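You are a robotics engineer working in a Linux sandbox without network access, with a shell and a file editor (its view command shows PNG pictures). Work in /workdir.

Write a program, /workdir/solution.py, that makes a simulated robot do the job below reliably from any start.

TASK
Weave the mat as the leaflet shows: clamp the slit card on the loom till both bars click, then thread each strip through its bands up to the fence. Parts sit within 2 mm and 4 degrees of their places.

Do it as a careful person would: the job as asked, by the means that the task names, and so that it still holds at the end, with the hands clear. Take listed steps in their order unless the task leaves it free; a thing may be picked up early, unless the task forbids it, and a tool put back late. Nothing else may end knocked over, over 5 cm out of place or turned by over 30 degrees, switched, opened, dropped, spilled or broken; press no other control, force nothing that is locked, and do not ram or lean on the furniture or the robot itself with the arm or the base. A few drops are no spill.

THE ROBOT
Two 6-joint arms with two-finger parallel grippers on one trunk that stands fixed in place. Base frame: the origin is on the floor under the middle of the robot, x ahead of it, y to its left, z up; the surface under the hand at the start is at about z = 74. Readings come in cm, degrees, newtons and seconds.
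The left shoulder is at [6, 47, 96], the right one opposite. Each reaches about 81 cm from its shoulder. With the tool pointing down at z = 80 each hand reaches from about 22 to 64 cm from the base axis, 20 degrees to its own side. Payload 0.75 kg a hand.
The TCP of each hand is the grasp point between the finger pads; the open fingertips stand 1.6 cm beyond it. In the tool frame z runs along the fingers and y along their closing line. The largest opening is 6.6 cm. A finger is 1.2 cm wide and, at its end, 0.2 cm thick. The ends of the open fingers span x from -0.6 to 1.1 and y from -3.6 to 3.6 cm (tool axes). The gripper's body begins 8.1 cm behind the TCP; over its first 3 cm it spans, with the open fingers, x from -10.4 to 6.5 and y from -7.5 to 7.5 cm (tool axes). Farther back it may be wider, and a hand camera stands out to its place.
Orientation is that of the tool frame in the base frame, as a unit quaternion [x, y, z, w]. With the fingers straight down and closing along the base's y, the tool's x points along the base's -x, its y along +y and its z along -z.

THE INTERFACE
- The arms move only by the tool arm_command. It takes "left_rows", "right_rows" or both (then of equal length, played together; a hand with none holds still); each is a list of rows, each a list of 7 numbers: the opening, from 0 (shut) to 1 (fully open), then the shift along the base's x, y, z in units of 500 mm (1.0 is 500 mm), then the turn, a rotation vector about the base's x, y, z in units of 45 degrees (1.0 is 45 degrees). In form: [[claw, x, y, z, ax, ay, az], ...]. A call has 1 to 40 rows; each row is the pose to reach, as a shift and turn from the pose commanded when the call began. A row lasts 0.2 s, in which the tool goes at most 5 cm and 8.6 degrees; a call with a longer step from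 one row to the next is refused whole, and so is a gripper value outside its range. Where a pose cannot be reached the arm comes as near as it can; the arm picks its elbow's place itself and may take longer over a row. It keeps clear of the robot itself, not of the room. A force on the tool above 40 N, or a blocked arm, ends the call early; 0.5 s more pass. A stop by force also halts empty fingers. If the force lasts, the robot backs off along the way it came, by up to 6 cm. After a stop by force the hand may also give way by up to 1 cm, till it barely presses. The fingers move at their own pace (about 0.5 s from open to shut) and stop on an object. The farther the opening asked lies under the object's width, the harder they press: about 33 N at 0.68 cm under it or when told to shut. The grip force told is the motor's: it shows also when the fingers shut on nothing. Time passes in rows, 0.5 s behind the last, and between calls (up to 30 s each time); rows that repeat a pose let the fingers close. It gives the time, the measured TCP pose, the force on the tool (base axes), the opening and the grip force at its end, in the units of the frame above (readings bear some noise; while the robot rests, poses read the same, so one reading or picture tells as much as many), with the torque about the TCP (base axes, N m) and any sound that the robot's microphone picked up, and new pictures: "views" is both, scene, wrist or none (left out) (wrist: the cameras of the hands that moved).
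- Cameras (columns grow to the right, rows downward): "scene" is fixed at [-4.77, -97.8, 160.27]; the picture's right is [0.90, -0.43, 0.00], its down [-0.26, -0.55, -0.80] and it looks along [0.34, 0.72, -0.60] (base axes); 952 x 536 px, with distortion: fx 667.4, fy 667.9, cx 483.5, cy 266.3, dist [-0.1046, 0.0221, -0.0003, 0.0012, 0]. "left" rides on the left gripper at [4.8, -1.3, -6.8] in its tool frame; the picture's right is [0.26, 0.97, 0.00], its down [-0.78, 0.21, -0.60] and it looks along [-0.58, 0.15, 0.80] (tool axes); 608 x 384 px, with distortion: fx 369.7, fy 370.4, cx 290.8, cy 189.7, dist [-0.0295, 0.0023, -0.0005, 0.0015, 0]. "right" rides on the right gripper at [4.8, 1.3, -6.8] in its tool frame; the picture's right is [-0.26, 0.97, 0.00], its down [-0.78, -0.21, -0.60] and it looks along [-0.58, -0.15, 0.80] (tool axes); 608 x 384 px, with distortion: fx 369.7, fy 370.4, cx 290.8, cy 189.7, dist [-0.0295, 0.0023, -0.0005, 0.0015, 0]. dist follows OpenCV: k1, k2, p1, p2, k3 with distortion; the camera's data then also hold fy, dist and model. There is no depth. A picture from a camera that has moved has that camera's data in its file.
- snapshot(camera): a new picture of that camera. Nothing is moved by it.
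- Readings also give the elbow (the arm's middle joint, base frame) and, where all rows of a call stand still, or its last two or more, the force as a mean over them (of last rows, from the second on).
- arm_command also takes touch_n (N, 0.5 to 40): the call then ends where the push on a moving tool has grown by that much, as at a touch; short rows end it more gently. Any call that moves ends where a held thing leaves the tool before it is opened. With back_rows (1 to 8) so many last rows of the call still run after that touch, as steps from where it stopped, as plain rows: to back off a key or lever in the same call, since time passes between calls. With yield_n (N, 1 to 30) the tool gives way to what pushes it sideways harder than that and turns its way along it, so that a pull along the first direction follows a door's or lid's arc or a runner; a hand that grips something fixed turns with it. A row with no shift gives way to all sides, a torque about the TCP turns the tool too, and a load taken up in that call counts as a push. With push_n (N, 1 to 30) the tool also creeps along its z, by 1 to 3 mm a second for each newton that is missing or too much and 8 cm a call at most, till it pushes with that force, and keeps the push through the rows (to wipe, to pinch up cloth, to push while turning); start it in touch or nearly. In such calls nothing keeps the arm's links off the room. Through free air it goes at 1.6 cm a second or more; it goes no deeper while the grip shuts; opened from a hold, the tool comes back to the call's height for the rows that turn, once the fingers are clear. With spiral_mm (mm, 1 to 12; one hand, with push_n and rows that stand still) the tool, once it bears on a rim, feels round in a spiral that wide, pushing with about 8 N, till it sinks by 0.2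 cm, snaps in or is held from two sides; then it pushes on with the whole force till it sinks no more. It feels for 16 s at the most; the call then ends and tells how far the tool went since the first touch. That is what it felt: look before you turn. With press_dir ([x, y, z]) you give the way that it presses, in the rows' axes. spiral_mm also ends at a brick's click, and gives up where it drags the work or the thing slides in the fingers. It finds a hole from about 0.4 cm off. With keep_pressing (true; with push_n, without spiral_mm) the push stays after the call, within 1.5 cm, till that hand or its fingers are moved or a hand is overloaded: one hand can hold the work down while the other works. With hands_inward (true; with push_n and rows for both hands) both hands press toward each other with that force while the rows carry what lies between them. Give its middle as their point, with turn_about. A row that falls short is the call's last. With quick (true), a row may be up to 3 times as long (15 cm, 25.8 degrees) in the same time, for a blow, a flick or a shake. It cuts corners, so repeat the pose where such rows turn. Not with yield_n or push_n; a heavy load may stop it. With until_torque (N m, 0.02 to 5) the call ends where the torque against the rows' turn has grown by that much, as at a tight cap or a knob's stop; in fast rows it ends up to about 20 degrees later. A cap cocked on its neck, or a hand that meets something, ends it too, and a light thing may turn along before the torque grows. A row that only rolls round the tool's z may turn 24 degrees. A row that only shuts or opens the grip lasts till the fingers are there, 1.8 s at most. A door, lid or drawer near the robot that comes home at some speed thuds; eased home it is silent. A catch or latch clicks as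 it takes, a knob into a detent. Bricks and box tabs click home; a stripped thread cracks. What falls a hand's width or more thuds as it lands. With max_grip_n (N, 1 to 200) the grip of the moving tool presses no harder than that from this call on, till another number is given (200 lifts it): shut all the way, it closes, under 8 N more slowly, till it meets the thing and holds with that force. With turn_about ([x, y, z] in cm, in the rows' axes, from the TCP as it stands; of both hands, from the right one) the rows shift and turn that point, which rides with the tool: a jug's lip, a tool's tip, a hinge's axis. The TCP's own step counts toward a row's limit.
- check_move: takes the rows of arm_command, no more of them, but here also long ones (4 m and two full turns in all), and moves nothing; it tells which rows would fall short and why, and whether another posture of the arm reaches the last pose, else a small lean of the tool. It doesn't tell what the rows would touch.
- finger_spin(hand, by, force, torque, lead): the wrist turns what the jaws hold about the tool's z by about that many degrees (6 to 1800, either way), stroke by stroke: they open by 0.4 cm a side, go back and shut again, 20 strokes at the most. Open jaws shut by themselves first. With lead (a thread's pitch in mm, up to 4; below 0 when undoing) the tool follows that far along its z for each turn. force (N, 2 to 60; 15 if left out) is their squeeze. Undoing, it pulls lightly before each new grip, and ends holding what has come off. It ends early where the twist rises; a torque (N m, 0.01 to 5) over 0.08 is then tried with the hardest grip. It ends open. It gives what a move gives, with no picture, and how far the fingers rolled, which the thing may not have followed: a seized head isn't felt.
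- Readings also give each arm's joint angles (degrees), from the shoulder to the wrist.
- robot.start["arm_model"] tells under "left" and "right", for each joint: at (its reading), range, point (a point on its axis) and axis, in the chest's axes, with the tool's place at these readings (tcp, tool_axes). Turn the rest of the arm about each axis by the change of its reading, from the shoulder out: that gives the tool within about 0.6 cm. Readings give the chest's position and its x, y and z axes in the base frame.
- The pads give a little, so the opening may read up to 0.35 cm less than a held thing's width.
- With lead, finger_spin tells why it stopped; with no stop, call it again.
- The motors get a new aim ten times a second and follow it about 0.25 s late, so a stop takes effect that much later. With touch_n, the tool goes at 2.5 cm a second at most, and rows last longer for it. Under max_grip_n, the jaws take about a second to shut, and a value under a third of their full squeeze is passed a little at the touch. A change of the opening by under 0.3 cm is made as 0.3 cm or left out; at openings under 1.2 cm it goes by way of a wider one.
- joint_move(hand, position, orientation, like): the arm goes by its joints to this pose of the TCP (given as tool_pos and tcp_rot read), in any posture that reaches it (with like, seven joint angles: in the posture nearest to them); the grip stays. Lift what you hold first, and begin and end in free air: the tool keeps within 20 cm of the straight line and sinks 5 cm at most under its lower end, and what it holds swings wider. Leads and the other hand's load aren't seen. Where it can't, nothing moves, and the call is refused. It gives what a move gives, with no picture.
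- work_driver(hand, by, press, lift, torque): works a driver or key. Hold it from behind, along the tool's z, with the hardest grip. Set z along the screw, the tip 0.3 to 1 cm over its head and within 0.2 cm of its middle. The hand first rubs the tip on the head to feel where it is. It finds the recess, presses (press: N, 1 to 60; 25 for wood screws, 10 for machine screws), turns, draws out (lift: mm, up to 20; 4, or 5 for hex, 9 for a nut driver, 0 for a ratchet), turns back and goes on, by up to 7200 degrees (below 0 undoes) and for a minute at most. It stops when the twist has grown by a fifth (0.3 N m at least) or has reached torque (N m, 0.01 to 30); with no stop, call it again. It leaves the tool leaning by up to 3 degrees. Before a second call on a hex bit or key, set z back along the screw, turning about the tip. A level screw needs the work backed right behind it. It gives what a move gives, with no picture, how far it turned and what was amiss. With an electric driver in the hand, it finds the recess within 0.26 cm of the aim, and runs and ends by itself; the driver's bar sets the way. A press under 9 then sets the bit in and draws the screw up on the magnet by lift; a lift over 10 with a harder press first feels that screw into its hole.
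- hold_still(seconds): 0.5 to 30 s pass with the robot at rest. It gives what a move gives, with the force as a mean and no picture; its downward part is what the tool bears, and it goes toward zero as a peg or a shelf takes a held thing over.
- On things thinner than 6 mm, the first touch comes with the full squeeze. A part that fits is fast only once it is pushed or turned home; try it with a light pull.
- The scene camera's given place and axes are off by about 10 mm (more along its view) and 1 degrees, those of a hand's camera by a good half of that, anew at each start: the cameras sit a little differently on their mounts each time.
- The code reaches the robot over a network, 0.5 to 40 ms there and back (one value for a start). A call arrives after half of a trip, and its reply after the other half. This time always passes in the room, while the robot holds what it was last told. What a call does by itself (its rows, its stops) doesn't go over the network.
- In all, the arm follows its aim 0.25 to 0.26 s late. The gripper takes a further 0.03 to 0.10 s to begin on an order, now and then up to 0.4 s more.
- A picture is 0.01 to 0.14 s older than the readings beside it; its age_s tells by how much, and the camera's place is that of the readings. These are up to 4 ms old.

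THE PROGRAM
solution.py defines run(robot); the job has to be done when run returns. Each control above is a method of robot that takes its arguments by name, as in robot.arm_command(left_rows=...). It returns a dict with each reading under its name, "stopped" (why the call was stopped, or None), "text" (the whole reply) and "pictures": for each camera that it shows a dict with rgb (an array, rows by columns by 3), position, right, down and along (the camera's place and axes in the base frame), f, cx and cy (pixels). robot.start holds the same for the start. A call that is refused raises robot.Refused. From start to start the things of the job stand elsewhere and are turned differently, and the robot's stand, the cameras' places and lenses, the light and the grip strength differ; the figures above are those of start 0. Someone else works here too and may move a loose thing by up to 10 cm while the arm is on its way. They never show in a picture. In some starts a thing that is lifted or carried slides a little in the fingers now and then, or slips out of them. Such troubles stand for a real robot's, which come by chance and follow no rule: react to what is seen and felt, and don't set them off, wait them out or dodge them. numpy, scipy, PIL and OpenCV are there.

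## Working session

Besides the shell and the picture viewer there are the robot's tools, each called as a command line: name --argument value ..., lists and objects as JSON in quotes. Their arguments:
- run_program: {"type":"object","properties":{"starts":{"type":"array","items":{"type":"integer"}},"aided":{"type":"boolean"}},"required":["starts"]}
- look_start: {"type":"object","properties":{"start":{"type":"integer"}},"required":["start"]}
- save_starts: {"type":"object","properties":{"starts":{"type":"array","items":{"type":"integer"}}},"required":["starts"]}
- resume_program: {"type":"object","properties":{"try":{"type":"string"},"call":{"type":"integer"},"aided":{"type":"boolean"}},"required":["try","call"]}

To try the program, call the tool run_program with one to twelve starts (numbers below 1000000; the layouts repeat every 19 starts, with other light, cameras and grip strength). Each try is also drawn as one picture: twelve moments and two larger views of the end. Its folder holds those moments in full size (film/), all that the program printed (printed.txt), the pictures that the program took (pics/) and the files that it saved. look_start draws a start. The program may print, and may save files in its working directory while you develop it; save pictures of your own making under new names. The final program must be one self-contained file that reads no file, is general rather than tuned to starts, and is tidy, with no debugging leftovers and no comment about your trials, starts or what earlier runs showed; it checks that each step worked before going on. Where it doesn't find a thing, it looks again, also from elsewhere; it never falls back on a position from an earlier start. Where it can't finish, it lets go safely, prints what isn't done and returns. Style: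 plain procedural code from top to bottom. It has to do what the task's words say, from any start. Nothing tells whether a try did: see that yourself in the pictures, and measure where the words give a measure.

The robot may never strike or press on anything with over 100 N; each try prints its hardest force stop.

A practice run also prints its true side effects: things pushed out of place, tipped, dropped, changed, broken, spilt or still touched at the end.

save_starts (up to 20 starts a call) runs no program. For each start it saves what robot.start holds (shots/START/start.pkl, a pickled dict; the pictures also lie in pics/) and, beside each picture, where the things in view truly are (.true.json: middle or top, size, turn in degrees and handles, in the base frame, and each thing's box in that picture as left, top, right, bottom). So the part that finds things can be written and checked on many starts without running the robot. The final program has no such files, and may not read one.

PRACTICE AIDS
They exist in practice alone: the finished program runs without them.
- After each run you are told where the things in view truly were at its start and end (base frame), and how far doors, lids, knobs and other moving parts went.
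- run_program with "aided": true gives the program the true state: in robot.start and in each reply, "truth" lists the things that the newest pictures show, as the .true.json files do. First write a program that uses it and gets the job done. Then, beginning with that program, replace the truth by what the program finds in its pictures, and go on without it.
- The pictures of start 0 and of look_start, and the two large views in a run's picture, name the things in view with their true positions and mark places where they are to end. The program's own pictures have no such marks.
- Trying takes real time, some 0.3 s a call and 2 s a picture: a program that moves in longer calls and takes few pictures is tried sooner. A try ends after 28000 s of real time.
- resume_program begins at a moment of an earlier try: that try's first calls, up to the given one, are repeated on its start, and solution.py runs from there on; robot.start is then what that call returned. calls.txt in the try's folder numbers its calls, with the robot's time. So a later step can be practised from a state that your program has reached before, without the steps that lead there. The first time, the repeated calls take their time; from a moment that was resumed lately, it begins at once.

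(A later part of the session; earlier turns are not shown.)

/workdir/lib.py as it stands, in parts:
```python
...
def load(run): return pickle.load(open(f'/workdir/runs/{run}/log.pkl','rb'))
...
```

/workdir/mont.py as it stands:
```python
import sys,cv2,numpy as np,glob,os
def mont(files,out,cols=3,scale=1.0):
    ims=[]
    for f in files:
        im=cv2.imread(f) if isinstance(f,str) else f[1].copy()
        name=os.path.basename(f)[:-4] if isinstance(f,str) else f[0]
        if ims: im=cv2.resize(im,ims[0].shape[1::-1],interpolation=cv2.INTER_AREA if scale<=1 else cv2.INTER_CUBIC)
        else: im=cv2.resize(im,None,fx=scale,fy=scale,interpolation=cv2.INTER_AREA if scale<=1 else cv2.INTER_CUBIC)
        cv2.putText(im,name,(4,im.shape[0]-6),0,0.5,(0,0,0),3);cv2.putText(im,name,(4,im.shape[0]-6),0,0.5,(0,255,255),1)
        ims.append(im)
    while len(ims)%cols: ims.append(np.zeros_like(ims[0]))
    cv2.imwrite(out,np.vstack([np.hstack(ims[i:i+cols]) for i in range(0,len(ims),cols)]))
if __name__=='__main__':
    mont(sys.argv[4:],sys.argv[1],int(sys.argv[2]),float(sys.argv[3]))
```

```bash
cd /workdir && cat geo3.py && python3 -c "
import pickle;D=pickle.load(open('dev/D2.pkl','rb'));print({k:round(float(v),3) for k,v in D.items()} if isinstance(D,dict) else D)" && grep -n "light" dev/vis.py && cat lib.py fits.py fake.py
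```

```text
from lib import *
import vis, ba
G=dict(lx=12.,l0=10.5,l1=9.5,lh=2.8,lg=2.4,pl=7.4,p1=10.4,p0=7.13,pt=.18,lw=.08,la=10.25,lb=7.3,f0=7.13,f1=8.26,f2=9.37,fh=.91,fl=7.4,px=8.6,py=5.,pr=.25,ph=1.07,ph2=1.27,pr2=.125,
 ct=.07,cr=.49,hr=.325,hx=8.6,hy=5.,tw=1.6,tt=.12,sw=.9,s0=.07,s1=.42,sx=1.2,cw=7.,cw2=7.,cl=11.2,tl=11.2,th=2.,cz=0.,bhr=.32,bl=6.6,bw=.8,bh=1.4,bz=0.02,bhy=5.,st=.05,stt=.12,sc=.94,sn=.3,shw=.85,sl=8.2,sth=2.)
def F(k,g):
    if k=='loom':
        o=rect(-g['lx'],g['lx'],-g['l0'],g['l1']); f=prism(o,-g['lg'],0,'wood','wood side')+walls(flat(o,-3),flat(o,-g['lg']),'unknown')
        f+=prism(rect(-g['pl'],g['pl'],-g['p1'],-g['p0']),0,g['pt'],'walnut','walnut')+prism(rect(-g['fl'],g['fl'],g['f0'],g['f1']),0,g['pt'],'walnut','walnut')+prism(rect(-g['fl'],g['fl'],g['f1'],g['f2']),0,g['fh'],'walnut','walnut side')
        f+=[(flat(rect(i*2.4-g['lw'],i*2.4+g['lw'],-g['la'],-g['lb']),g['pt']+.005),'line') for i in range(-3,4)]
        for x,y in rect(-g['px'],g['px'],-g['py'],g['py']):
            a,b,c=flat(circle(x,y,g['pr']),0),flat(circle(x,y,g['pr']),g['ph']),flat(circle(x,y,g['pr2']),g['ph2']); f+=walls(a,b,'brass')+walls(b,c,'brass')+[(c,'brass')]
        return [(np.array(p)+[0,0,g['lh']],m) for p,m in f]
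    if k=='card':
        lo,hi=g['ct'],g['cr']; f=[(flat(rect(-g['cl'],g['cl'],-g['cw'],g['cw']),lo),'card')]
        f+=[(flat(circle(x,y,g['hr']),lo+.005),'hole') for x,y in rect(-g['hx'],g['hx'],-g['hy'],g['hy'])]
        for x in(-g['tl'],g['tl']-g['tt']): f+=prism(rect(x,x+g['tt'],-g['tw'],g['tw']),0,g['th'],'card tab','card tab')
        for lane in range(6):
            x=lane_x(lane); w=g['sw']; mid=(g['s0']+g['s1'])/2
            mouth=[(x-g['sx'],lo),(x+g['sx'],lo),(x+g['s0'],g['s1']),(x-g['s0'],g['s1'])]
            prof=[(x+w-2.4,lo),(x-w,hi),(x+w,hi),(x+2.4-w,lo)]
            for b in range(1-lane%2,7,2):
                y0,y1=(b-3.5)*g['cw2']/3.5,(b-2.5)*g['cw2']/3.5
                f+=[([(a,y0,za),(c,y0,zc),(c,y1,zc),(a,y1,za)],'card') for (a,za),(c,zc) in zip(prof,prof[1:])]
                f+=[([(u,y0,z) for u,z in mouth],'slit'),([(u,y1,z) for u,z in mouth[::-1]],'slit')]
        return f
    if k=='bar': return prism(rect(-g['bw'],g['bw'],-g['bl'],g['bl']),g['bz'],g['bh'],'walnut','walnut side')+[(flat(circle(0,y,g['bhr']),g['bh']+.005),'slit') for y in(-g['bhy'],g['bhy'])]
    w,l=g['shw'],g['sl']
    return prism([(-w,-l),(w,-l),(w,l-g['sc']),(g['sn'],l),(-g['sn'],l),(-w,l-g['sc'])],g['sb'],g['st'],k,k)+prism(rect(-w,w,-l,-l+g['stt']),0,g['sth'],k+' tab',k+' tab')
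KEYS={'loom':'lx l0 l1 lh pl p1 p0 pt lw la lb f0 f1 f2 fh fl px py pr ph ph2 pr2'.split(),'card':'ct cr hr hx hy tw sw s0 s1 sx cw cw2 cl tl th'.split(),'bar':'bhr bl bw bhy'.split()}
for c in('red','blue','yellow'): KEYS[c]='sc sn shw sl sth st sb'.split()
if __name__=='__main__':
  if sys.argv[1]=='new':
    D=[]
    for run in('007_start7','007_start18','007_start1','007_start9'):
        P=[]; E=pics(run)
        for e,nx in zip(E[3:-1],E[4:]):
            restore(nx['state']); JOINTS.update(e['state']['JOINTS']); h=e['camera'].split()[0]
            P.append(dict(h=h,pic=e['picture'],C=where(e['camera']),q=JOINTS[h],n=e['n'],seen=[f['name'] for f in e['fits'] if f['seen']]))
        restore(E[3]['state']); M={h:POSE[h+' camera'] for h in HANDS}; O0={n:where(n) for n in MODEL}; restore(E[-1]['state'])
        O={}
        for n in MODEL:
            if n in HANDS+('board',) or (run=='007_start9' and n=='red 1'): continue
            T=where(n); O[n]=shift(T[0,3],T[1,3],74.9)@turn('z',np.arctan2(T[1,0],T[0,0]))
        D.append(dict(run=run,P=[p for p in P if p['seen']],O=O,M=M,board=O0['board'],O0=O0))
    g=dict(G)
  else: D,g=pickle.load(open('dev/D2.pkl','rb'))
  if 'sb' not in g:
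    for k in 'lh ct cr s1 th sth st'.split(): g[k]+=.14
    g.update(bz=0,bh=1.4,sb=.1,s0=.95,sx=1.4,tt=.15,stt=.15)
    for d in D:
        for p in d['P']: p['C']=shift(z=.14)@p['C']
  keys=sorted(set(sum(KEYS.values(),[]))); n=len(keys); N=n
  for d in D: d['oi']=N; N+=3*len(d['O']); d['ci']=N; N+=6*len(d['P']); d['ki']=N; N+=10
  for reach in eval(sys.argv[2]):
    H=np.zeros((N,N)); b=np.zeros(N); H[range(n),range(n)]+=100; i=np.arange(n,N); H[i,i]+=10
    mod={k:vis.build(F(k,g),.3) for k in KEYS}; DG={k:ba.dgeo(lambda g:F(k,g),g,KEYS[k]) for k in KEYS}
    fg=vis.build(finger_faces(6.6),1); bd=vis.build(board_faces(),5); stat={k:[] for k in KEYS}
    for d in D:
        for pi,p in enumerate(d['P']):
            v=prepare(p['pic']); Ci=inv(p['C']); sc=[(mod[k.split()[0]],Ci@T) for k,T in d['O'].items()]; p['H']=np.zeros((6,6))
            for oi,name in enumerate(d['O']):
                k=name.split()[0]
                if name not in p['seen']: continue
                try: m=ba.measure(v,*sc[oi],sc[:oi]+sc[oi+1:]+[(fg,inv(d['M'][p['h']])),(bd,Ci@d['board'])],reach,DG[k])
                except ValueError: m=None
                if m is None: continue
                stat[k]+=list(abs(m['off'])); Jc=-m['J']@adjoint(inv(sc[oi][1])); u=m['pixel']-v['K'][:2,2]; rad=np.sum(u*m['normal'],1)
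                Jk=np.c_[rad/100,m['normal'],rad*np.sum(u*u,1)/370**2/100,m['exp'][:,0]]
                J=np.c_[m['Jg'],m['J'][:,[0,1,5]]*(k!='loom'),Jc,Jk*('k' in sys.argv)]
                idx=np.r_[[keys.index(x) for x in KEYS[k]],d['oi']+3*oi+np.arange(3),d['ci']+6*pi+np.arange(6),d['ki']+5*(p['h']=='right')+np.arange(5)]
                H[np.ix_(idx,idx)]+=J.T@(J*m['w'][:,None]); b[idx]+=J.T@(m['w']*m['off']); p['H']+=Jc.T@(Jc*m['w'][:,None])
    x=np.linalg.solve(H,b)*1.3
    for k,y in zip(keys,x): g[k]+=y
    for d in D:
        for oi,o in enumerate(d['O']): y=x[d['oi']+3*oi:][:3]; d['O'][o]=d['O'][o]@step([y[0],y[1],0,0,0,y[2]])
        for pi,p in enumerate(d['P']): p['C']=p['C']@step(x[d['ci']+6*pi:][:6])
        if 'k' in sys.argv: print(x[d['ki']:][:10])
    print({k:(round(float(np.median(s)),2),round(float(np.mean(np.array(s)<1)),2)) for k,s in stat.items()})
  for k in('loom','card','bar','red'): print({x:round(float(g[x]),3) for x in KEYS[k]})
  if 'k' not in sys.argv: pickle.dump((D,g),open('dev/D2.pkl','wb'))
  for d in D[:2]: print([(T[:2,3]-d['O0'][k][:2,3]).round(2).tolist() for k,T in d['O'].items()])
([{'run': '007_start7', 'P': [{'h': 'left', 'pic': {'position': array([ 30.91,  13.24, 101.38]), 'right': array([ 0.5441,  0.8388, -0.0203]), 'down': array([ 0.6357, -0.3964,  0.6623]), 'along': array([ 0.5475, -0.3733, -0.749 ]), 'f': 369.7, 'cx': 290.8, 'cy': 189.7, 'fy': 370.4, 'dist': array([-0.0295,  0.0023, -0.0005,  0.0015,  0.    ]), 'model': 'radial', 'age_s': 0.018, 'rgb': array([[[ 98,  94,  89],
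        [100,  95,  90],
        [103,  97,  93],
        ...,
        [255, 255, 248],
        [255, 255, 251],
        [255, 255, 252]],

       [[ 99,  93,  88],
        [100,  94,  89],
        [101,  95,  92],
        ...,
        [255, 255, 248],
        [255, 255, 248],
        [255, 255, 249]],

       [[ 99,  92,  89],
        [ 98,  92,  88],
        [ 98,  93,  88],
        ...,
        [255, 254, 246],
        [255, 255, 248],
        [255, 254, 248]],

       ...,

       [[ 68,  63,  57],
        [ 65,  59,  54],
        [ 62,  56,  51],
        ...,
        [216, 179, 126],
        [216, 179, 125],
        [221, 184, 129]],

       [[ 69,  63,  57],
        [ 67,  59,  55],
        [ 63,  58,  53],
        ...,
        [170, 136,  95],
        [182, 148, 106],
        [184, 150, 109]],

       [[ 64,  59,  54],
        [ 62,  57,  53],
        [ 64,  59,  53],
        ...,
        [152, 119,  85],
        [155, 123,  88],
        [146, 115,  80]]], shape=(384, 608, 3), dtype=uint8)}, 'C': array([[ 5.62045328e-01,  6.16901002e-01,  5.50943013e-01,
         3.13565525e+01],
       [ 8.26976973e-01, -4.30923369e-01, -3.61128975e-01,
         1.35468235e+01],
       [ 1.46333923e-02,  6.58588038e-01, -7.52361389e-01,
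         1.02100189e+02],
       [ 0.00000000e+00,  0.00000000e+00,  0.00000000e+00,
         1.00000000e+00]]), 'q': array([-0.90043164,  0.36541331, -0.12823915,  0.00643599,  1.24870775,
       -0.06718413]), 'n': 4, 'seen': ['loom', 'card', 'red 1', 'yellow 1', 'bar 1', 'bar 2'], 'H': array([[ 1.98841244e+04,  3.15537861e+03, -3.76743325e+03,
        -8.37608030e+04,  7.04490617e+05,  7.13794026e+04],
       [ 3.15537861e+03,  2.24359286e+04,  3.61598259e+03,
        -7.82626459e+05,  1.32615047e+05,  2.42294316e+04],
       [-3.76743325e+03,  3.61598259e+03,  6.56589399e+03,
        -1.28165288e+05, -1.55091668e+05, -4.88542445e+04],
       [-8.37608030e+04, -7.82626459e+05, -1.28165288e+05,
         2.83244559e+07, -3.67075386e+06,  3.93439367e+05],
       [ 7.04490617e+05,  1.32615047e+05, -1.55091668e+05,
        -3.67075386e+06,  2.59424361e+07,  2.15604736e+06],
       [ 7.13794026e+04,  2.42294316e+04, -4.88542445e+04,
         3.93439367e+05,  2.15604736e+06,  6.05532336e+06]])}, {'h': 'left', 'pic': {'position': array([31.66,  2.44, 94.01]), 'right': array([-0.4295,  0.8349, -0.3442]), 'down': array([0.5698, 0.5463, 0.614 ]), 'along': array([ 0.7006,  0.0676, -0.7103]), 'f': 369.7, 'cx': 290.8, 'cy': 189.7, 'fy': 370.4, 'dist': array([-0.0295,  0.0023, -0.0005,  0.0015,  0.    ]), 'model': 'radial', 'age_s': 0.025, 'rgb': array([[[155, 180, 152],
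        [156, 179, 151],
        [155, 179, 149],
        ...,
        [148, 171, 144],
        [146, 169, 142],
        [149, 171, 146]],

       [[159, 182, 154],
        [156, 179, 151],
        [155, 179, 151],
        ...,
        [146, 170, 142],
        [147, 171, 142],
        [149, 173, 146]],

       [[158, 180, 153],
        [156, 179, 151],
        [157, 180, 152],
        ...,
        [146, 169, 140],
        [145, 168, 140],
        [149, 171, 145]],

       ...,

       [[225, 206, 183],
        [233, 215, 191],
        [232, 215, 191],
        ...,
        [201, 189, 173],
        [203, 190, 173],
        [200, 187, 170]],

       [[233, 216, 191],
        [234, 216, 191],
        [234, 215, 190],
        ...,
        [202, 189, 173],
        [205, 190, 174],
        [203, 189, 173]],

       [[232, 213, 187],
        [236, 216, 192],
        [236, 215, 192],
        ...,
        [204, 192, 174],
        [207, 193, 177],
        [189, 175, 160]]], shape=(384, 608, 3), dtype=uint8)}, 'C': array([[-4.02689093e-01,  5.77920561e-01,  7.09823443e-01,
         3.13370285e+01],
       [ 8.56870472e-01,  5.10716400e-01,  7.02976016e-02,
         3.12410240e+00],
       [-3.21892044e-01,  6.36534826e-01, -7.00862988e-01,
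         9.43226627e+01],
       [ 0.00000000e+00,  0.00000000e+00,  0.00000000e+00,
         1.00000000e+00]]), 'q': array([-0.96092641,  0.51321892, -0.08085626,  0.03827678,  0.78352277,
       -1.21326346]), 'n': 5, 'seen': ['loom', 'card', 'bar 1'], 'H': array([[ 2.47065485e+04, -3.52049118e+03, -7.10731635e+03,
         8.68221656e+04,  6.13720854e+05,  1.11398520e+05],
       [-3.52049118e+03,  3.50495834e+04,  4.25533318e+03,
        -7.87801650e+05, -8.72520861e+04,  1.14867945e+05],
       [-7.10731635e+03,  4.25533318e+03,  1.16151574e+04,
        -6.72505183e+04, -1.91418660e+05,  4.29920552e+02],
       [ 8.68221656e+04, -7.87801650e+05, -6.72505183e+04,
         1.89976615e+07,  2.17379254e+06, -2.52843156e+06],
       [ 6.13720854e+05, -8.72520861e+04, -1.91418660e+05,
         2.17379254e+06,  1.57916829e+07,  2.18805662e+06],
       [ 1.11398520e+05,  1.14867945e+05,  4.29920552e+02,
        -2.52843156e+06,  2.18805662e+06,  4.03029034e+06]])}, {'h': 'left', 'pic': {'position': array([41.56, 19.11, 92.  ]), 'right': array([0.9723, 0.0038, 0.2337]), 'down': array([-0.1828, -0.6106,  0.7705]), 'along': array([ 0.1457, -0.7919, -0.5931]), 'f': 369.7, 'cx': 290.8, 'cy': 189.7, 'fy': 370.4, 'dist': array([-0.0295,  0.0023, -0.0005,  0.0015,  0.    ]), 'model': 'radial', 'age_s': 0.023, 'rgb': array([[[ 97,  75,  38],
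        [ 97,  77,  40],
        [ 97,  76,  40],
        ...,
        [253, 254, 253],
        [254, 255, 254],
        [255, 254, 254]],

       [[ 99,  79,  42],
        [100,  80,  43],
        [ 97,  77,  40],
        ...,
        [253, 254, 254],
        [252, 255, 253],
        [253, 255, 254]],

       [[101,  80,  43],
        [101,  80,  43],
        [ 99,  78,  40],
        ...,
        [255, 255, 255],
        [255, 255, 254],
        [254, 254, 254]],

       ...,

       [[ 28,  24,  20],
        [ 27,  23,  18],
        [ 26,  23,  18],
        ...,
        [252, 240, 225],
        [251, 240, 226],
        [252, 242, 228]],

       [[ 28,  25,  19],
        [ 27,  23,  18],
        [ 27,  23,  18],
        ...,
        [252, 240, 226],
        [253, 242, 228],
        [255, 250, 234]],

       [[ 25,  23,  18],
        [ 27,  22,  18],
        [ 26,  21,  17],
        ...,
        [253, 242, 228],
        [255, 246, 231],
        [243, 234, 217]]], shape=(384, 608, 3), dtype=uint8)}, 'C': array([[ 9.69278555e-01, -2.08853733e-01,  1.29919976e-01,
         4.20152210e+01],
       [-3.05851214e-02, -6.26445932e-01, -7.78864587e-01,
         1.89176143e+01],
       [ 2.44056617e-01,  7.50963124e-01, -6.13588425e-01,
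         9.29113256e+01],
       [ 0.00000000e+00,  0.00000000e+00,  0.00000000e+00,
         1.00000000e+00]]), 'q': array([-0.73370822,  0.4213117 ,  0.11722738, -0.07760761,  0.67836556,
        1.17586616]), 'n': 6, 'seen': ['loom', 'red 1', 'blue 1', 'yellow 1', 'red 2', 'blue 2', 'yellow 2'], 'H': array([[ 1.84269842e+04,  2.49492061e+03,  3.46663122e+03,
        -3.87310518e+03,  5.76398469e+05, -7.43321862e+02],
       [ 2.49492061e+03,  3.59167169e+04,  9.80043105e+03,
        -7.61814559e+05,  4.03833571e+04, -5.99764761e+04],
       [ 3.46663122e+03,  9.80043105e+03,  8.89328688e+03,
        -1.38432713e+05,  1.12824916e+05, -3.65102519e+04],
       [-3.87310518e+03, -7.61814559e+05, -1.38432713e+05,
         1.80138376e+07,  1.46027641e+06,  8.97854450e+05],
       [ 5.76398469e+05,  4.03833571e+04,  1.12824916e+05,
         1.46027641e+06,  2.00223089e+07, -1.31982959e+06],
       [-7.43321862e+02, -5.99764761e+04, -3.65102519e+04,
         8.97854450e+05, -1.31982959e+06,  2.31064042e+06]])}, {'h': 'right', 'pic': {'position': array([ 31.75,  -7.3 , 101.86]), 'right': array([-0.6076,  0.794 ,  0.0183]), 'down': array([0.6033, 0.4464, 0.6608]), 'along': array([ 0.5165,  0.4125, -0.7504]), 'f': 369.7, 'cx': 290.8, 'cy': 189.7, 'fy': 370.4, 'dist': array([-0.0295,  0.0023, -0.0005,  0.0015,  0.    ]), 'model': 'radial', 'age_s': 0.04, 'rgb': array([[[174, 207, 176],
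        [175, 208, 177],
        [174, 208, 176],
        ...,
        [119, 114, 109],
        [119, 114, 110],
        [118, 115, 109]],

       [[175, 208, 177],
        [174, 207, 176],
        [175, 206, 176],
        ...,
        [119, 114, 109],
        [118, 113, 107],
        [119, 115, 108]],

       [[176, 210, 178],
        [175, 208, 177],
        [176, 208, 178],
        ...,
        [118, 113, 107],
        [118, 114, 108],
        [117, 114, 108]],

       ...,

       [[255, 255, 255],
< truncated lines 310-20702 >
...],
        [ 14,  11,   8],
        [ 12,  10,   7],
        ...,
        [ 24,  15,   7],
        [ 24,  16,   7],
        [ 24,  15,   8]],

       [[ 15,  10,   6],
        [ 13,  10,   6],
        [ 12,   9,   6],
        ...,
        [ 22,  15,   7],
        [ 22,  15,   7],
        [ 24,  16,  10]],

       [[ 15,  10,   7],
        [  8,   6,   3],
        [  9,   7,   4],
        ...,
        [ 24,  17,   9],
        [ 25,  18,   9],
        [ 25,  17,  10]]], shape=(384, 608, 3), dtype=uint8)}, 'C': array([[ 7.48322335e-01,  7.69888779e-02,  6.58852332e-01,
         4.62332946e+01],
       [ 1.59454351e-01, -9.84996069e-01, -6.60079784e-02,
        -2.07614022e-02],
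       [ 6.43885077e-01,  1.54452116e-01, -7.49370770e-01,
         9.72601047e+01],
       [ 0.00000000e+00,  0.00000000e+00,  0.00000000e+00,
         1.00000000e+00]]), 'q': array([ 0.82631516,  0.64677327, -0.25835662,  0.00434733,  0.3402429 ,
        1.73252405]), 'n': 85, 'seen': ['loom', 'yellow 1', 'bar 2'], 'H': array([[ 1.80414747e+04,  2.68623602e+03,  1.96387325e+03,
        -6.25829019e+04,  4.69020102e+05, -8.50332139e+04],
       [ 2.68623602e+03,  5.89903923e+03,  4.27512148e+01,
        -1.43730531e+05,  6.72094049e+04, -3.47490959e+04],
       [ 1.96387325e+03,  4.27512148e+01,  7.82334329e+02,
         8.92755692e+02,  4.76505031e+04, -4.62650300e+03],
       [-6.25829019e+04, -1.43730531e+05,  8.92755692e+02,
         3.60771509e+06, -1.59131652e+06,  7.77051619e+05],
       [ 4.69020102e+05,  6.72094049e+04,  4.76505031e+04,
        -1.59131652e+06,  1.23322313e+07, -2.43728502e+06],
       [-8.50332139e+04, -3.47490959e+04, -4.62650300e+03,
         7.77051619e+05, -2.43728502e+06,  1.51869006e+06]])}], 'O': {'card': array([[ 9.99455229e-01, -3.30037304e-02,  0.00000000e+00,
         5.05069998e+01],
       [ 3.30037304e-02,  9.99455229e-01,  0.00000000e+00,
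         2.45679566e+01],
       [ 0.00000000e+00,  0.00000000e+00,  1.00000000e+00,
         7.49000000e+01],
       [ 0.00000000e+00,  0.00000000e+00,  0.00000000e+00,
         1.00000000e+00]]), 'blue 1': array([[ 9.99999141e-01,  1.31059424e-03,  0.00000000e+00,
         3.69604315e+01],
       [-1.31059424e-03,  9.99999141e-01,  0.00000000e+00,
        -1.76020848e+01],
       [ 0.00000000e+00,  0.00000000e+00,  1.00000000e+00,
         7.49000000e+01],
       [ 0.00000000e+00,  0.00000000e+00,  0.00000000e+00,
         1.00000000e+00]]), 'yellow 1': array([[ 9.99363729e-01,  3.56670414e-02,  0.00000000e+00,
         6.09587341e+01],
       [-3.56670414e-02,  9.99363729e-01,  0.00000000e+00,
        -1.76737446e+01],
       [ 0.00000000e+00,  0.00000000e+00,  1.00000000e+00,
         7.49000000e+01],
       [ 0.00000000e+00,  0.00000000e+00,  0.00000000e+00,
         1.00000000e+00]]), 'red 2': array([[ 9.99999537e-01, -9.62703406e-04,  0.00000000e+00,
         3.98440104e+01],
       [ 9.62703406e-04,  9.99999537e-01,  0.00000000e+00,
        -2.43679847e+01],
       [ 0.00000000e+00,  0.00000000e+00,  1.00000000e+00,
         7.49000000e+01],
       [ 0.00000000e+00,  0.00000000e+00,  0.00000000e+00,
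         1.00000000e+00]]), 'blue 2': array([[ 9.99999995e-01, -9.89365185e-05,  0.00000000e+00,
         5.61462672e+01],
       [ 9.89365185e-05,  9.99999995e-01,  0.00000000e+00,
        -1.76679210e+01],
       [ 0.00000000e+00,  0.00000000e+00,  1.00000000e+00,
         7.49000000e+01],
       [ 0.00000000e+00,  0.00000000e+00,  0.00000000e+00,
         1.00000000e+00]]), 'yellow 2': array([[ 9.99338631e-01,  3.63634446e-02,  0.00000000e+00,
         4.65619048e+01],
       [-3.63634446e-02,  9.99338631e-01,  0.00000000e+00,
        -1.76324678e+01],
       [ 0.00000000e+00,  0.00000000e+00,  1.00000000e+00,
         7.49000000e+01],
       [ 0.00000000e+00,  0.00000000e+00,  0.00000000e+00,
         1.00000000e+00]]), 'bar 1': array([[ 9.98572242e-01,  5.34179460e-02,  0.00000000e+00,
         6.60228071e+01],
       [-5.34179460e-02,  9.98572242e-01,  0.00000000e+00,
         2.45494349e+01],
       [ 0.00000000e+00,  0.00000000e+00,  1.00000000e+00,
         7.49000000e+01],
       [ 0.00000000e+00,  0.00000000e+00,  0.00000000e+00,
         1.00000000e+00]]), 'bar 2': array([[ 9.98625165e-01, -5.24192771e-02,  0.00000000e+00,
         6.59685963e+01],
       [ 5.24192771e-02,  9.98625165e-01,  0.00000000e+00,
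        -1.74552526e+01],
       [ 0.00000000e+00,  0.00000000e+00,  1.00000000e+00,
         7.49000000e+01],
       [ 0.00000000e+00,  0.00000000e+00,  0.00000000e+00,
         1.00000000e+00]]), 'loom': array([[ 9.99999392e-01,  1.10302149e-03,  0.00000000e+00,
         5.04670975e+01],
       [-1.10302149e-03,  9.99999392e-01,  0.00000000e+00,
         3.57042100e+00],
       [ 0.00000000e+00,  0.00000000e+00,  1.00000000e+00,
         7.49000000e+01],
       [ 0.00000000e+00,  0.00000000e+00,  0.00000000e+00,
         1.00000000e+00]])}, 'M': {'left': array([[ 2.58686534e-01, -7.71936747e-01, -5.80684886e-01,
         5.23083497e+00],
       [ 9.65954981e-01,  2.08903273e-01,  1.52611916e-01,
        -1.03709811e+00],
       [ 3.50022722e-03, -6.00394105e-01,  7.99696609e-01,
        -7.38314959e+00],
       [ 0.00000000e+00,  0.00000000e+00,  0.00000000e+00,
         1.00000000e+00]]), 'right': array([[-2.62191997e-01, -7.71756391e-01, -5.79350870e-01,
         3.76738084e+00],
       [ 9.65015000e-01, -2.08946265e-01, -1.58390364e-01,
         1.30380226e+00],
       [ 1.18557496e-03, -6.00610965e-01,  7.99540532e-01,
        -6.63575699e+00],
       [ 0.00000000e+00,  0.00000000e+00,  0.00000000e+00,
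         1.00000000e+00]])}, 'board': array([[ 1. ,  0. ,  0. , 50.5],
       [ 0. ,  1. ,  0. ,  3.6],
       [ 0. ,  0. ,  1. , 74.9],
       [ 0. ,  0. ,  0. ,  1. ]]), 'O0': {'left': array([[-7.15528949e-01,  6.95751486e-01,  6.28346498e-02,
         4.02800000e+01],
       [ 6.93351308e-01,  7.18279153e-01, -5.77842760e-02,
         9.58000000e+00],
       [-8.53363149e-02,  2.22016429e-03, -9.96349730e-01,
         9.50000000e+01],
       [ 0.00000000e+00,  0.00000000e+00,  0.00000000e+00,
         1.00000000e+00]]), 'right': array([[-9.99974000e-01, -4.00594392e-03,  5.99591606e-03,
         3.18800000e+01],
       [-3.99394408e-03,  9.99990000e-01,  2.01197183e-03,
        -3.59000000e+01],
       [-6.00391595e-03,  1.98797217e-03, -9.99980000e-01,
         1.00160000e+02],
       [ 0.00000000e+00,  0.00000000e+00,  0.00000000e+00,
         1.00000000e+00]]), 'card': array([[ 9.99390827e-01, -3.48994967e-02,  0.00000000e+00,
         5.05000000e+01],
       [ 3.48994967e-02,  9.99390827e-01,  0.00000000e+00,
         2.46000000e+01],
       [ 0.00000000e+00,  0.00000000e+00,  1.00000000e+00,
         7.49000000e+01],
       [ 0.00000000e+00,  0.00000000e+00,  0.00000000e+00,
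         1.00000000e+00]]), 'red 1': array([[ -0.99254615,   0.12186934,   0.        ,  31.1       ],
       [ -0.12186934,  -0.99254615,   0.        , -13.8       ],
       [  0.        ,   0.        ,   1.        ,  74.        ],
       [  0.        ,   0.        ,   0.        ,   1.        ]]), 'blue 1': array([[  1. ,   0. ,   0. ,  37. ],
       [  0. ,   1. ,   0. , -17.6],
       [  0. ,   0. ,   1. ,  74.9],
       [  0. ,   0. ,   0. ,   1. ]]), 'yellow 1': array([[ 9.99390827e-01,  3.48994967e-02,  0.00000000e+00,
         6.10000000e+01],
       [-3.48994967e-02,  9.99390827e-01,  0.00000000e+00,
        -1.76000000e+01],
       [ 0.00000000e+00,  0.00000000e+00,  1.00000000e+00,
         7.49000000e+01],
       [ 0.00000000e+00,  0.00000000e+00,  0.00000000e+00,
         1.00000000e+00]]), 'red 2': array([[  1. ,   0. ,   0. ,  39.9],
       [  0. ,   1. ,   0. , -24.4],
       [  0. ,   0. ,   1. ,  74.9],
       [  0. ,   0. ,   0. ,   1. ]]), 'blue 2': array([[  1. ,   0. ,   0. ,  56.2],
       [  0. ,   1. ,   0. , -17.6],
       [  0. ,   0. ,   1. ,  74.9],
       [  0. ,   0. ,   0. ,   1. ]]), 'yellow 2': array([[ 9.99390827e-01,  3.48994967e-02,  0.00000000e+00,
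         4.66000000e+01],
       [-3.48994967e-02,  9.99390827e-01,  0.00000000e+00,
        -1.76000000e+01],
       [ 0.00000000e+00,  0.00000000e+00,  1.00000000e+00,
         7.49000000e+01],
       [ 0.00000000e+00,  0.00000000e+00,  0.00000000e+00,
         1.00000000e+00]]), 'bar 1': array([[ 9.98629535e-01,  5.23359562e-02,  0.00000000e+00,
         6.60000000e+01],
       [-5.23359562e-02,  9.98629535e-01,  0.00000000e+00,
         2.46000000e+01],
       [ 0.00000000e+00,  0.00000000e+00,  1.00000000e+00,
         7.49000000e+01],
       [ 0.00000000e+00,  0.00000000e+00,  0.00000000e+00,
         1.00000000e+00]]), 'bar 2': array([[ 9.98629535e-01, -5.23359562e-02,  0.00000000e+00,
         6.60000000e+01],
       [ 5.23359562e-02,  9.98629535e-01,  0.00000000e+00,
        -1.74000000e+01],
       [ 0.00000000e+00,  0.00000000e+00,  1.00000000e+00,
         7.49000000e+01],
       [ 0.00000000e+00,  0.00000000e+00,  0.00000000e+00,
         1.00000000e+00]]), 'board': array([[ 1. ,  0. ,  0. , 50.5],
       [ 0. ,  1. ,  0. ,  3.6],
       [ 0. ,  0. ,  1. , 74.9],
       [ 0. ,  0. ,  0. ,  1. ]]), 'loom': array([[ 1. ,  0. ,  0. , 50.5],
       [ 0. ,  1. ,  0. ,  3.6],
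       [ 0. ,  0. ,  1. , 77.7],
       [ 0. ,  0. ,  0. ,  1. ]])}, 'oi': 1554, 'ci': 1581, 'ki': 2049}], {'lx': np.float64(11.973172795779906), 'l0': np.float64(10.562306287965681), 'l1': np.float64(9.480720742376011), 'lh': np.float64(2.7605138312405386), 'lg': 2.4, 'pl': np.float64(7.4056430957594825), 'p1': np.float64(10.476421071146243), 'p0': np.float64(7.138133782573763), 'pt': np.float64(0.21497736741591789), 'lw': np.float64(0.08848075987029877), 'la': np.float64(10.398396111544713), 'lb': np.float64(7.223988188062088), 'f0': np.float64(7.139276792919385), 'f1': np.float64(8.247053391831553), 'f2': np.float64(9.360716493138307), 'fh': np.float64(0.9326919963230114), 'fl': np.float64(7.377890267731834), 'px': np.float64(8.603772940260836), 'py': np.float64(5.005676516631243), 'pr': np.float64(0.255897981430585), 'ph': np.float64(1.0906003556361603), 'ph2': np.float64(1.2960388360632942), 'pr2': np.float64(0.1272706645210067), 'ct': np.float64(0.15083659640541014), 'cr': np.float64(0.6016504245159888), 'hr': np.float64(0.3374009432203307), 'hx': np.float64(8.611273882241086), 'hy': np.float64(5.008652025381411), 'tw': np.float64(1.585945540077979), 'tt': 0.15, 'sw': np.float64(0.9201447445738993), 's0': np.float64(0.9382881930585708), 's1': np.float64(0.560475294910368), 'sx': np.float64(1.5946336998177455), 'cw': np.float64(7.012913218744741), 'cw2': np.float64(7.018371918712314), 'cl': np.float64(11.20805731744453), 'tl': np.float64(11.210028655703201), 'th': np.float64(2.0429700571539), 'cz': 0.0, 'bhr': np.float64(0.3352724508357231), 'bl': np.float64(6.58855028049695), 'bw': np.float64(0.7957829145835214), 'bh': 1.4, 'bz': 0, 'bhy': np.float64(5.004965386173628), 'st': np.float64(0.20089310304785962), 'stt': 0.15, 'sc': np.float64(0.8814337866459487), 'sn':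 np.float64(0.2901001219303588), 'shw': np.float64(0.8282509924711988), 'sl': np.float64(8.185832133650873), 'sth': np.float64(2.046040844369447), 'sb': np.float64(0.08022027092774513)})
55:    """Log brightness and two log colour ratios: their steps hardly depend on the light."""
192:    light = rgb ** 1.6 / 25
193:    slope = np.linalg.norm(light[:, 1:-3] - light[:, 3:-1], axis=2)
import glob,sys
sys.path.insert(0,'dev')
exec(''.join(open(f).read() for f in sorted(glob.glob('/workdir/src/p[0-9]*.py'))))
from mont import mont
np.set_printoptions(precision=2,suppress=True,linewidth=200)
def faces_for(n):
    k=n.split()[0]
    if k in HANDS: return finger_faces(GAP[k])
    return {'loom':loom_faces,'card':card_faces,'bar':bar_faces,'board':board_faces}[k]() if k in('loom','card','bar','board') else strip_faces(k)
def restore(s):
    for k in('POSE','PARENT','SLOT','JOINTS','GAP','AIM','CLAW','BIAS','BAND'): globals()[k].clear(); globals()[k].update(s[k])
    COV[:]=s['COV']; MODEL.clear()
    for n in s['MODEL']: MODEL[n]=build(faces_for(n),.1 if n in HANDS else 5 if n=='board' else .3)
def load(run): return pickle.load(open(f'/workdir/runs/{run}/log.pkl','rb'))
def pics(run): return [e for e in load(run) if 'picture' in e]
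def view_of(e): restore(e['state']); return dict(prepare(e['picture']),camera=e['camera'])
def bgr(v): return np.ascontiguousarray(v['rgb'][:,:,::-1].clip(0,255).astype(np.uint8))
import pickle,sys,cv2,numpy as np
sys.path.insert(0,'dev')
from mont import mont
from vis import prepare
def drawn(e,sc=1.5,marks=True):
    v=prepare(e['picture']); im=cv2.resize(v['rgb'][:,:,::-1].clip(0,255).astype(np.uint8),None,fx=sc,fy=sc,interpolation=cv2.INTER_CUBIC)
    for k,f in enumerate(e['fits']):
        cv2.putText(im,'%s %.2f %d'%(f['name'],f['share'],f['length']),(3,14+14*k),0,.45,(0,255,0) if f['seen'] else (0,0,255),1,cv2.LINE_AA)
        if f.get('drawn') is None or not marks: continue
        for p,g in zip(*f['drawn']): cv2.circle(im,tuple(np.round(((p+.5)*sc-.5)*8).astype(int).tolist()),8,(255,0,255) if g else (255,255,0),-1,cv2.LINE_AA,3)
    return im
if __name__=='__main__':
    L=[e for e in pickle.load(open(f'runs/{sys.argv[1]}/log.pkl','rb')) if 'picture' in e]
    if len(sys.argv)==2:
        for i,e in enumerate(L): print(i,'#%d'%e['n'],e['camera'],' '.join('%s:%.2f/%d%s'%(f['name'].replace(' ',''),f['share'],f['length'],'' if f['seen'] else '!') for f in e['fits']))
    else:
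        ids=eval(sys.argv[2]); cols=int(sys.argv[3]); sc=float(sys.argv[4])
        mont([('%d #%d'%(i,L[i]['n']),drawn(L[i],sc,len(sys.argv)<6)) for i in ids],'my/a.png',cols,1)
# runs solution.py against a stub robot to catch plain bugs
import pickle,sys,json,numpy as np
from scipy.spatial.transform import Rotation as Rot
class R:
    class Refused(Exception): pass
    def __init__(s,n):
        s.start=pickle.load(open(f'shots/{n}/start.pkl','rb')); s.start['truth']=json.load(open(f'shots/{n}/pics/000_scene.true.json'))['things']; s.r=dict(s.start); s.n=0
    def joint_move(s,hand,position,orientation): s.r=dict(s.r,**{hand+'_tool_pos':position,hand+'_tcp_rot':orientation}); return s.r
    def snapshot(s,camera): return s.r
    def arm_command(s,**k):
        s.r=dict(s.r)
        for h in('left','right'):
            if h+'_rows' in k:
                rows=np.array(k[h+'_rows']); w=rows[-1]; assert len(rows)<=40
                a=np.vstack([np.zeros(7),rows]); assert np.linalg.norm(np.diff(a[:,1:4],axis=0),axis=1).max()<=.1
                Rs=Rot.from_rotvec(a[:,4:]*np.pi/4); assert (Rs[1:]*Rs[:-1].inv()).magnitude().max()<np.radians(8.6)
                s.r[h+'_tool_pos']=np.array(s.r[h+'_tool_pos'])+50*w[1:4]; s.r[h+'_tcp_rot']=(Rot.from_rotvec(w[4:]*np.pi/4)*Rot.from_quat(s.r[h+'_tcp_rot'])).as_quat(); s.r[h+'_finger_gap']=w[0]*6.6; s.r['time']+=.2*len(rows)+.5
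        return s.r
g={}; exec(open('solution.py').read(),g); g['finish_log']=lambda:0
if len(sys.argv)>2: g['track']=lambda *a,**k:True
g['run'](R(int(sys.argv[1])))
```

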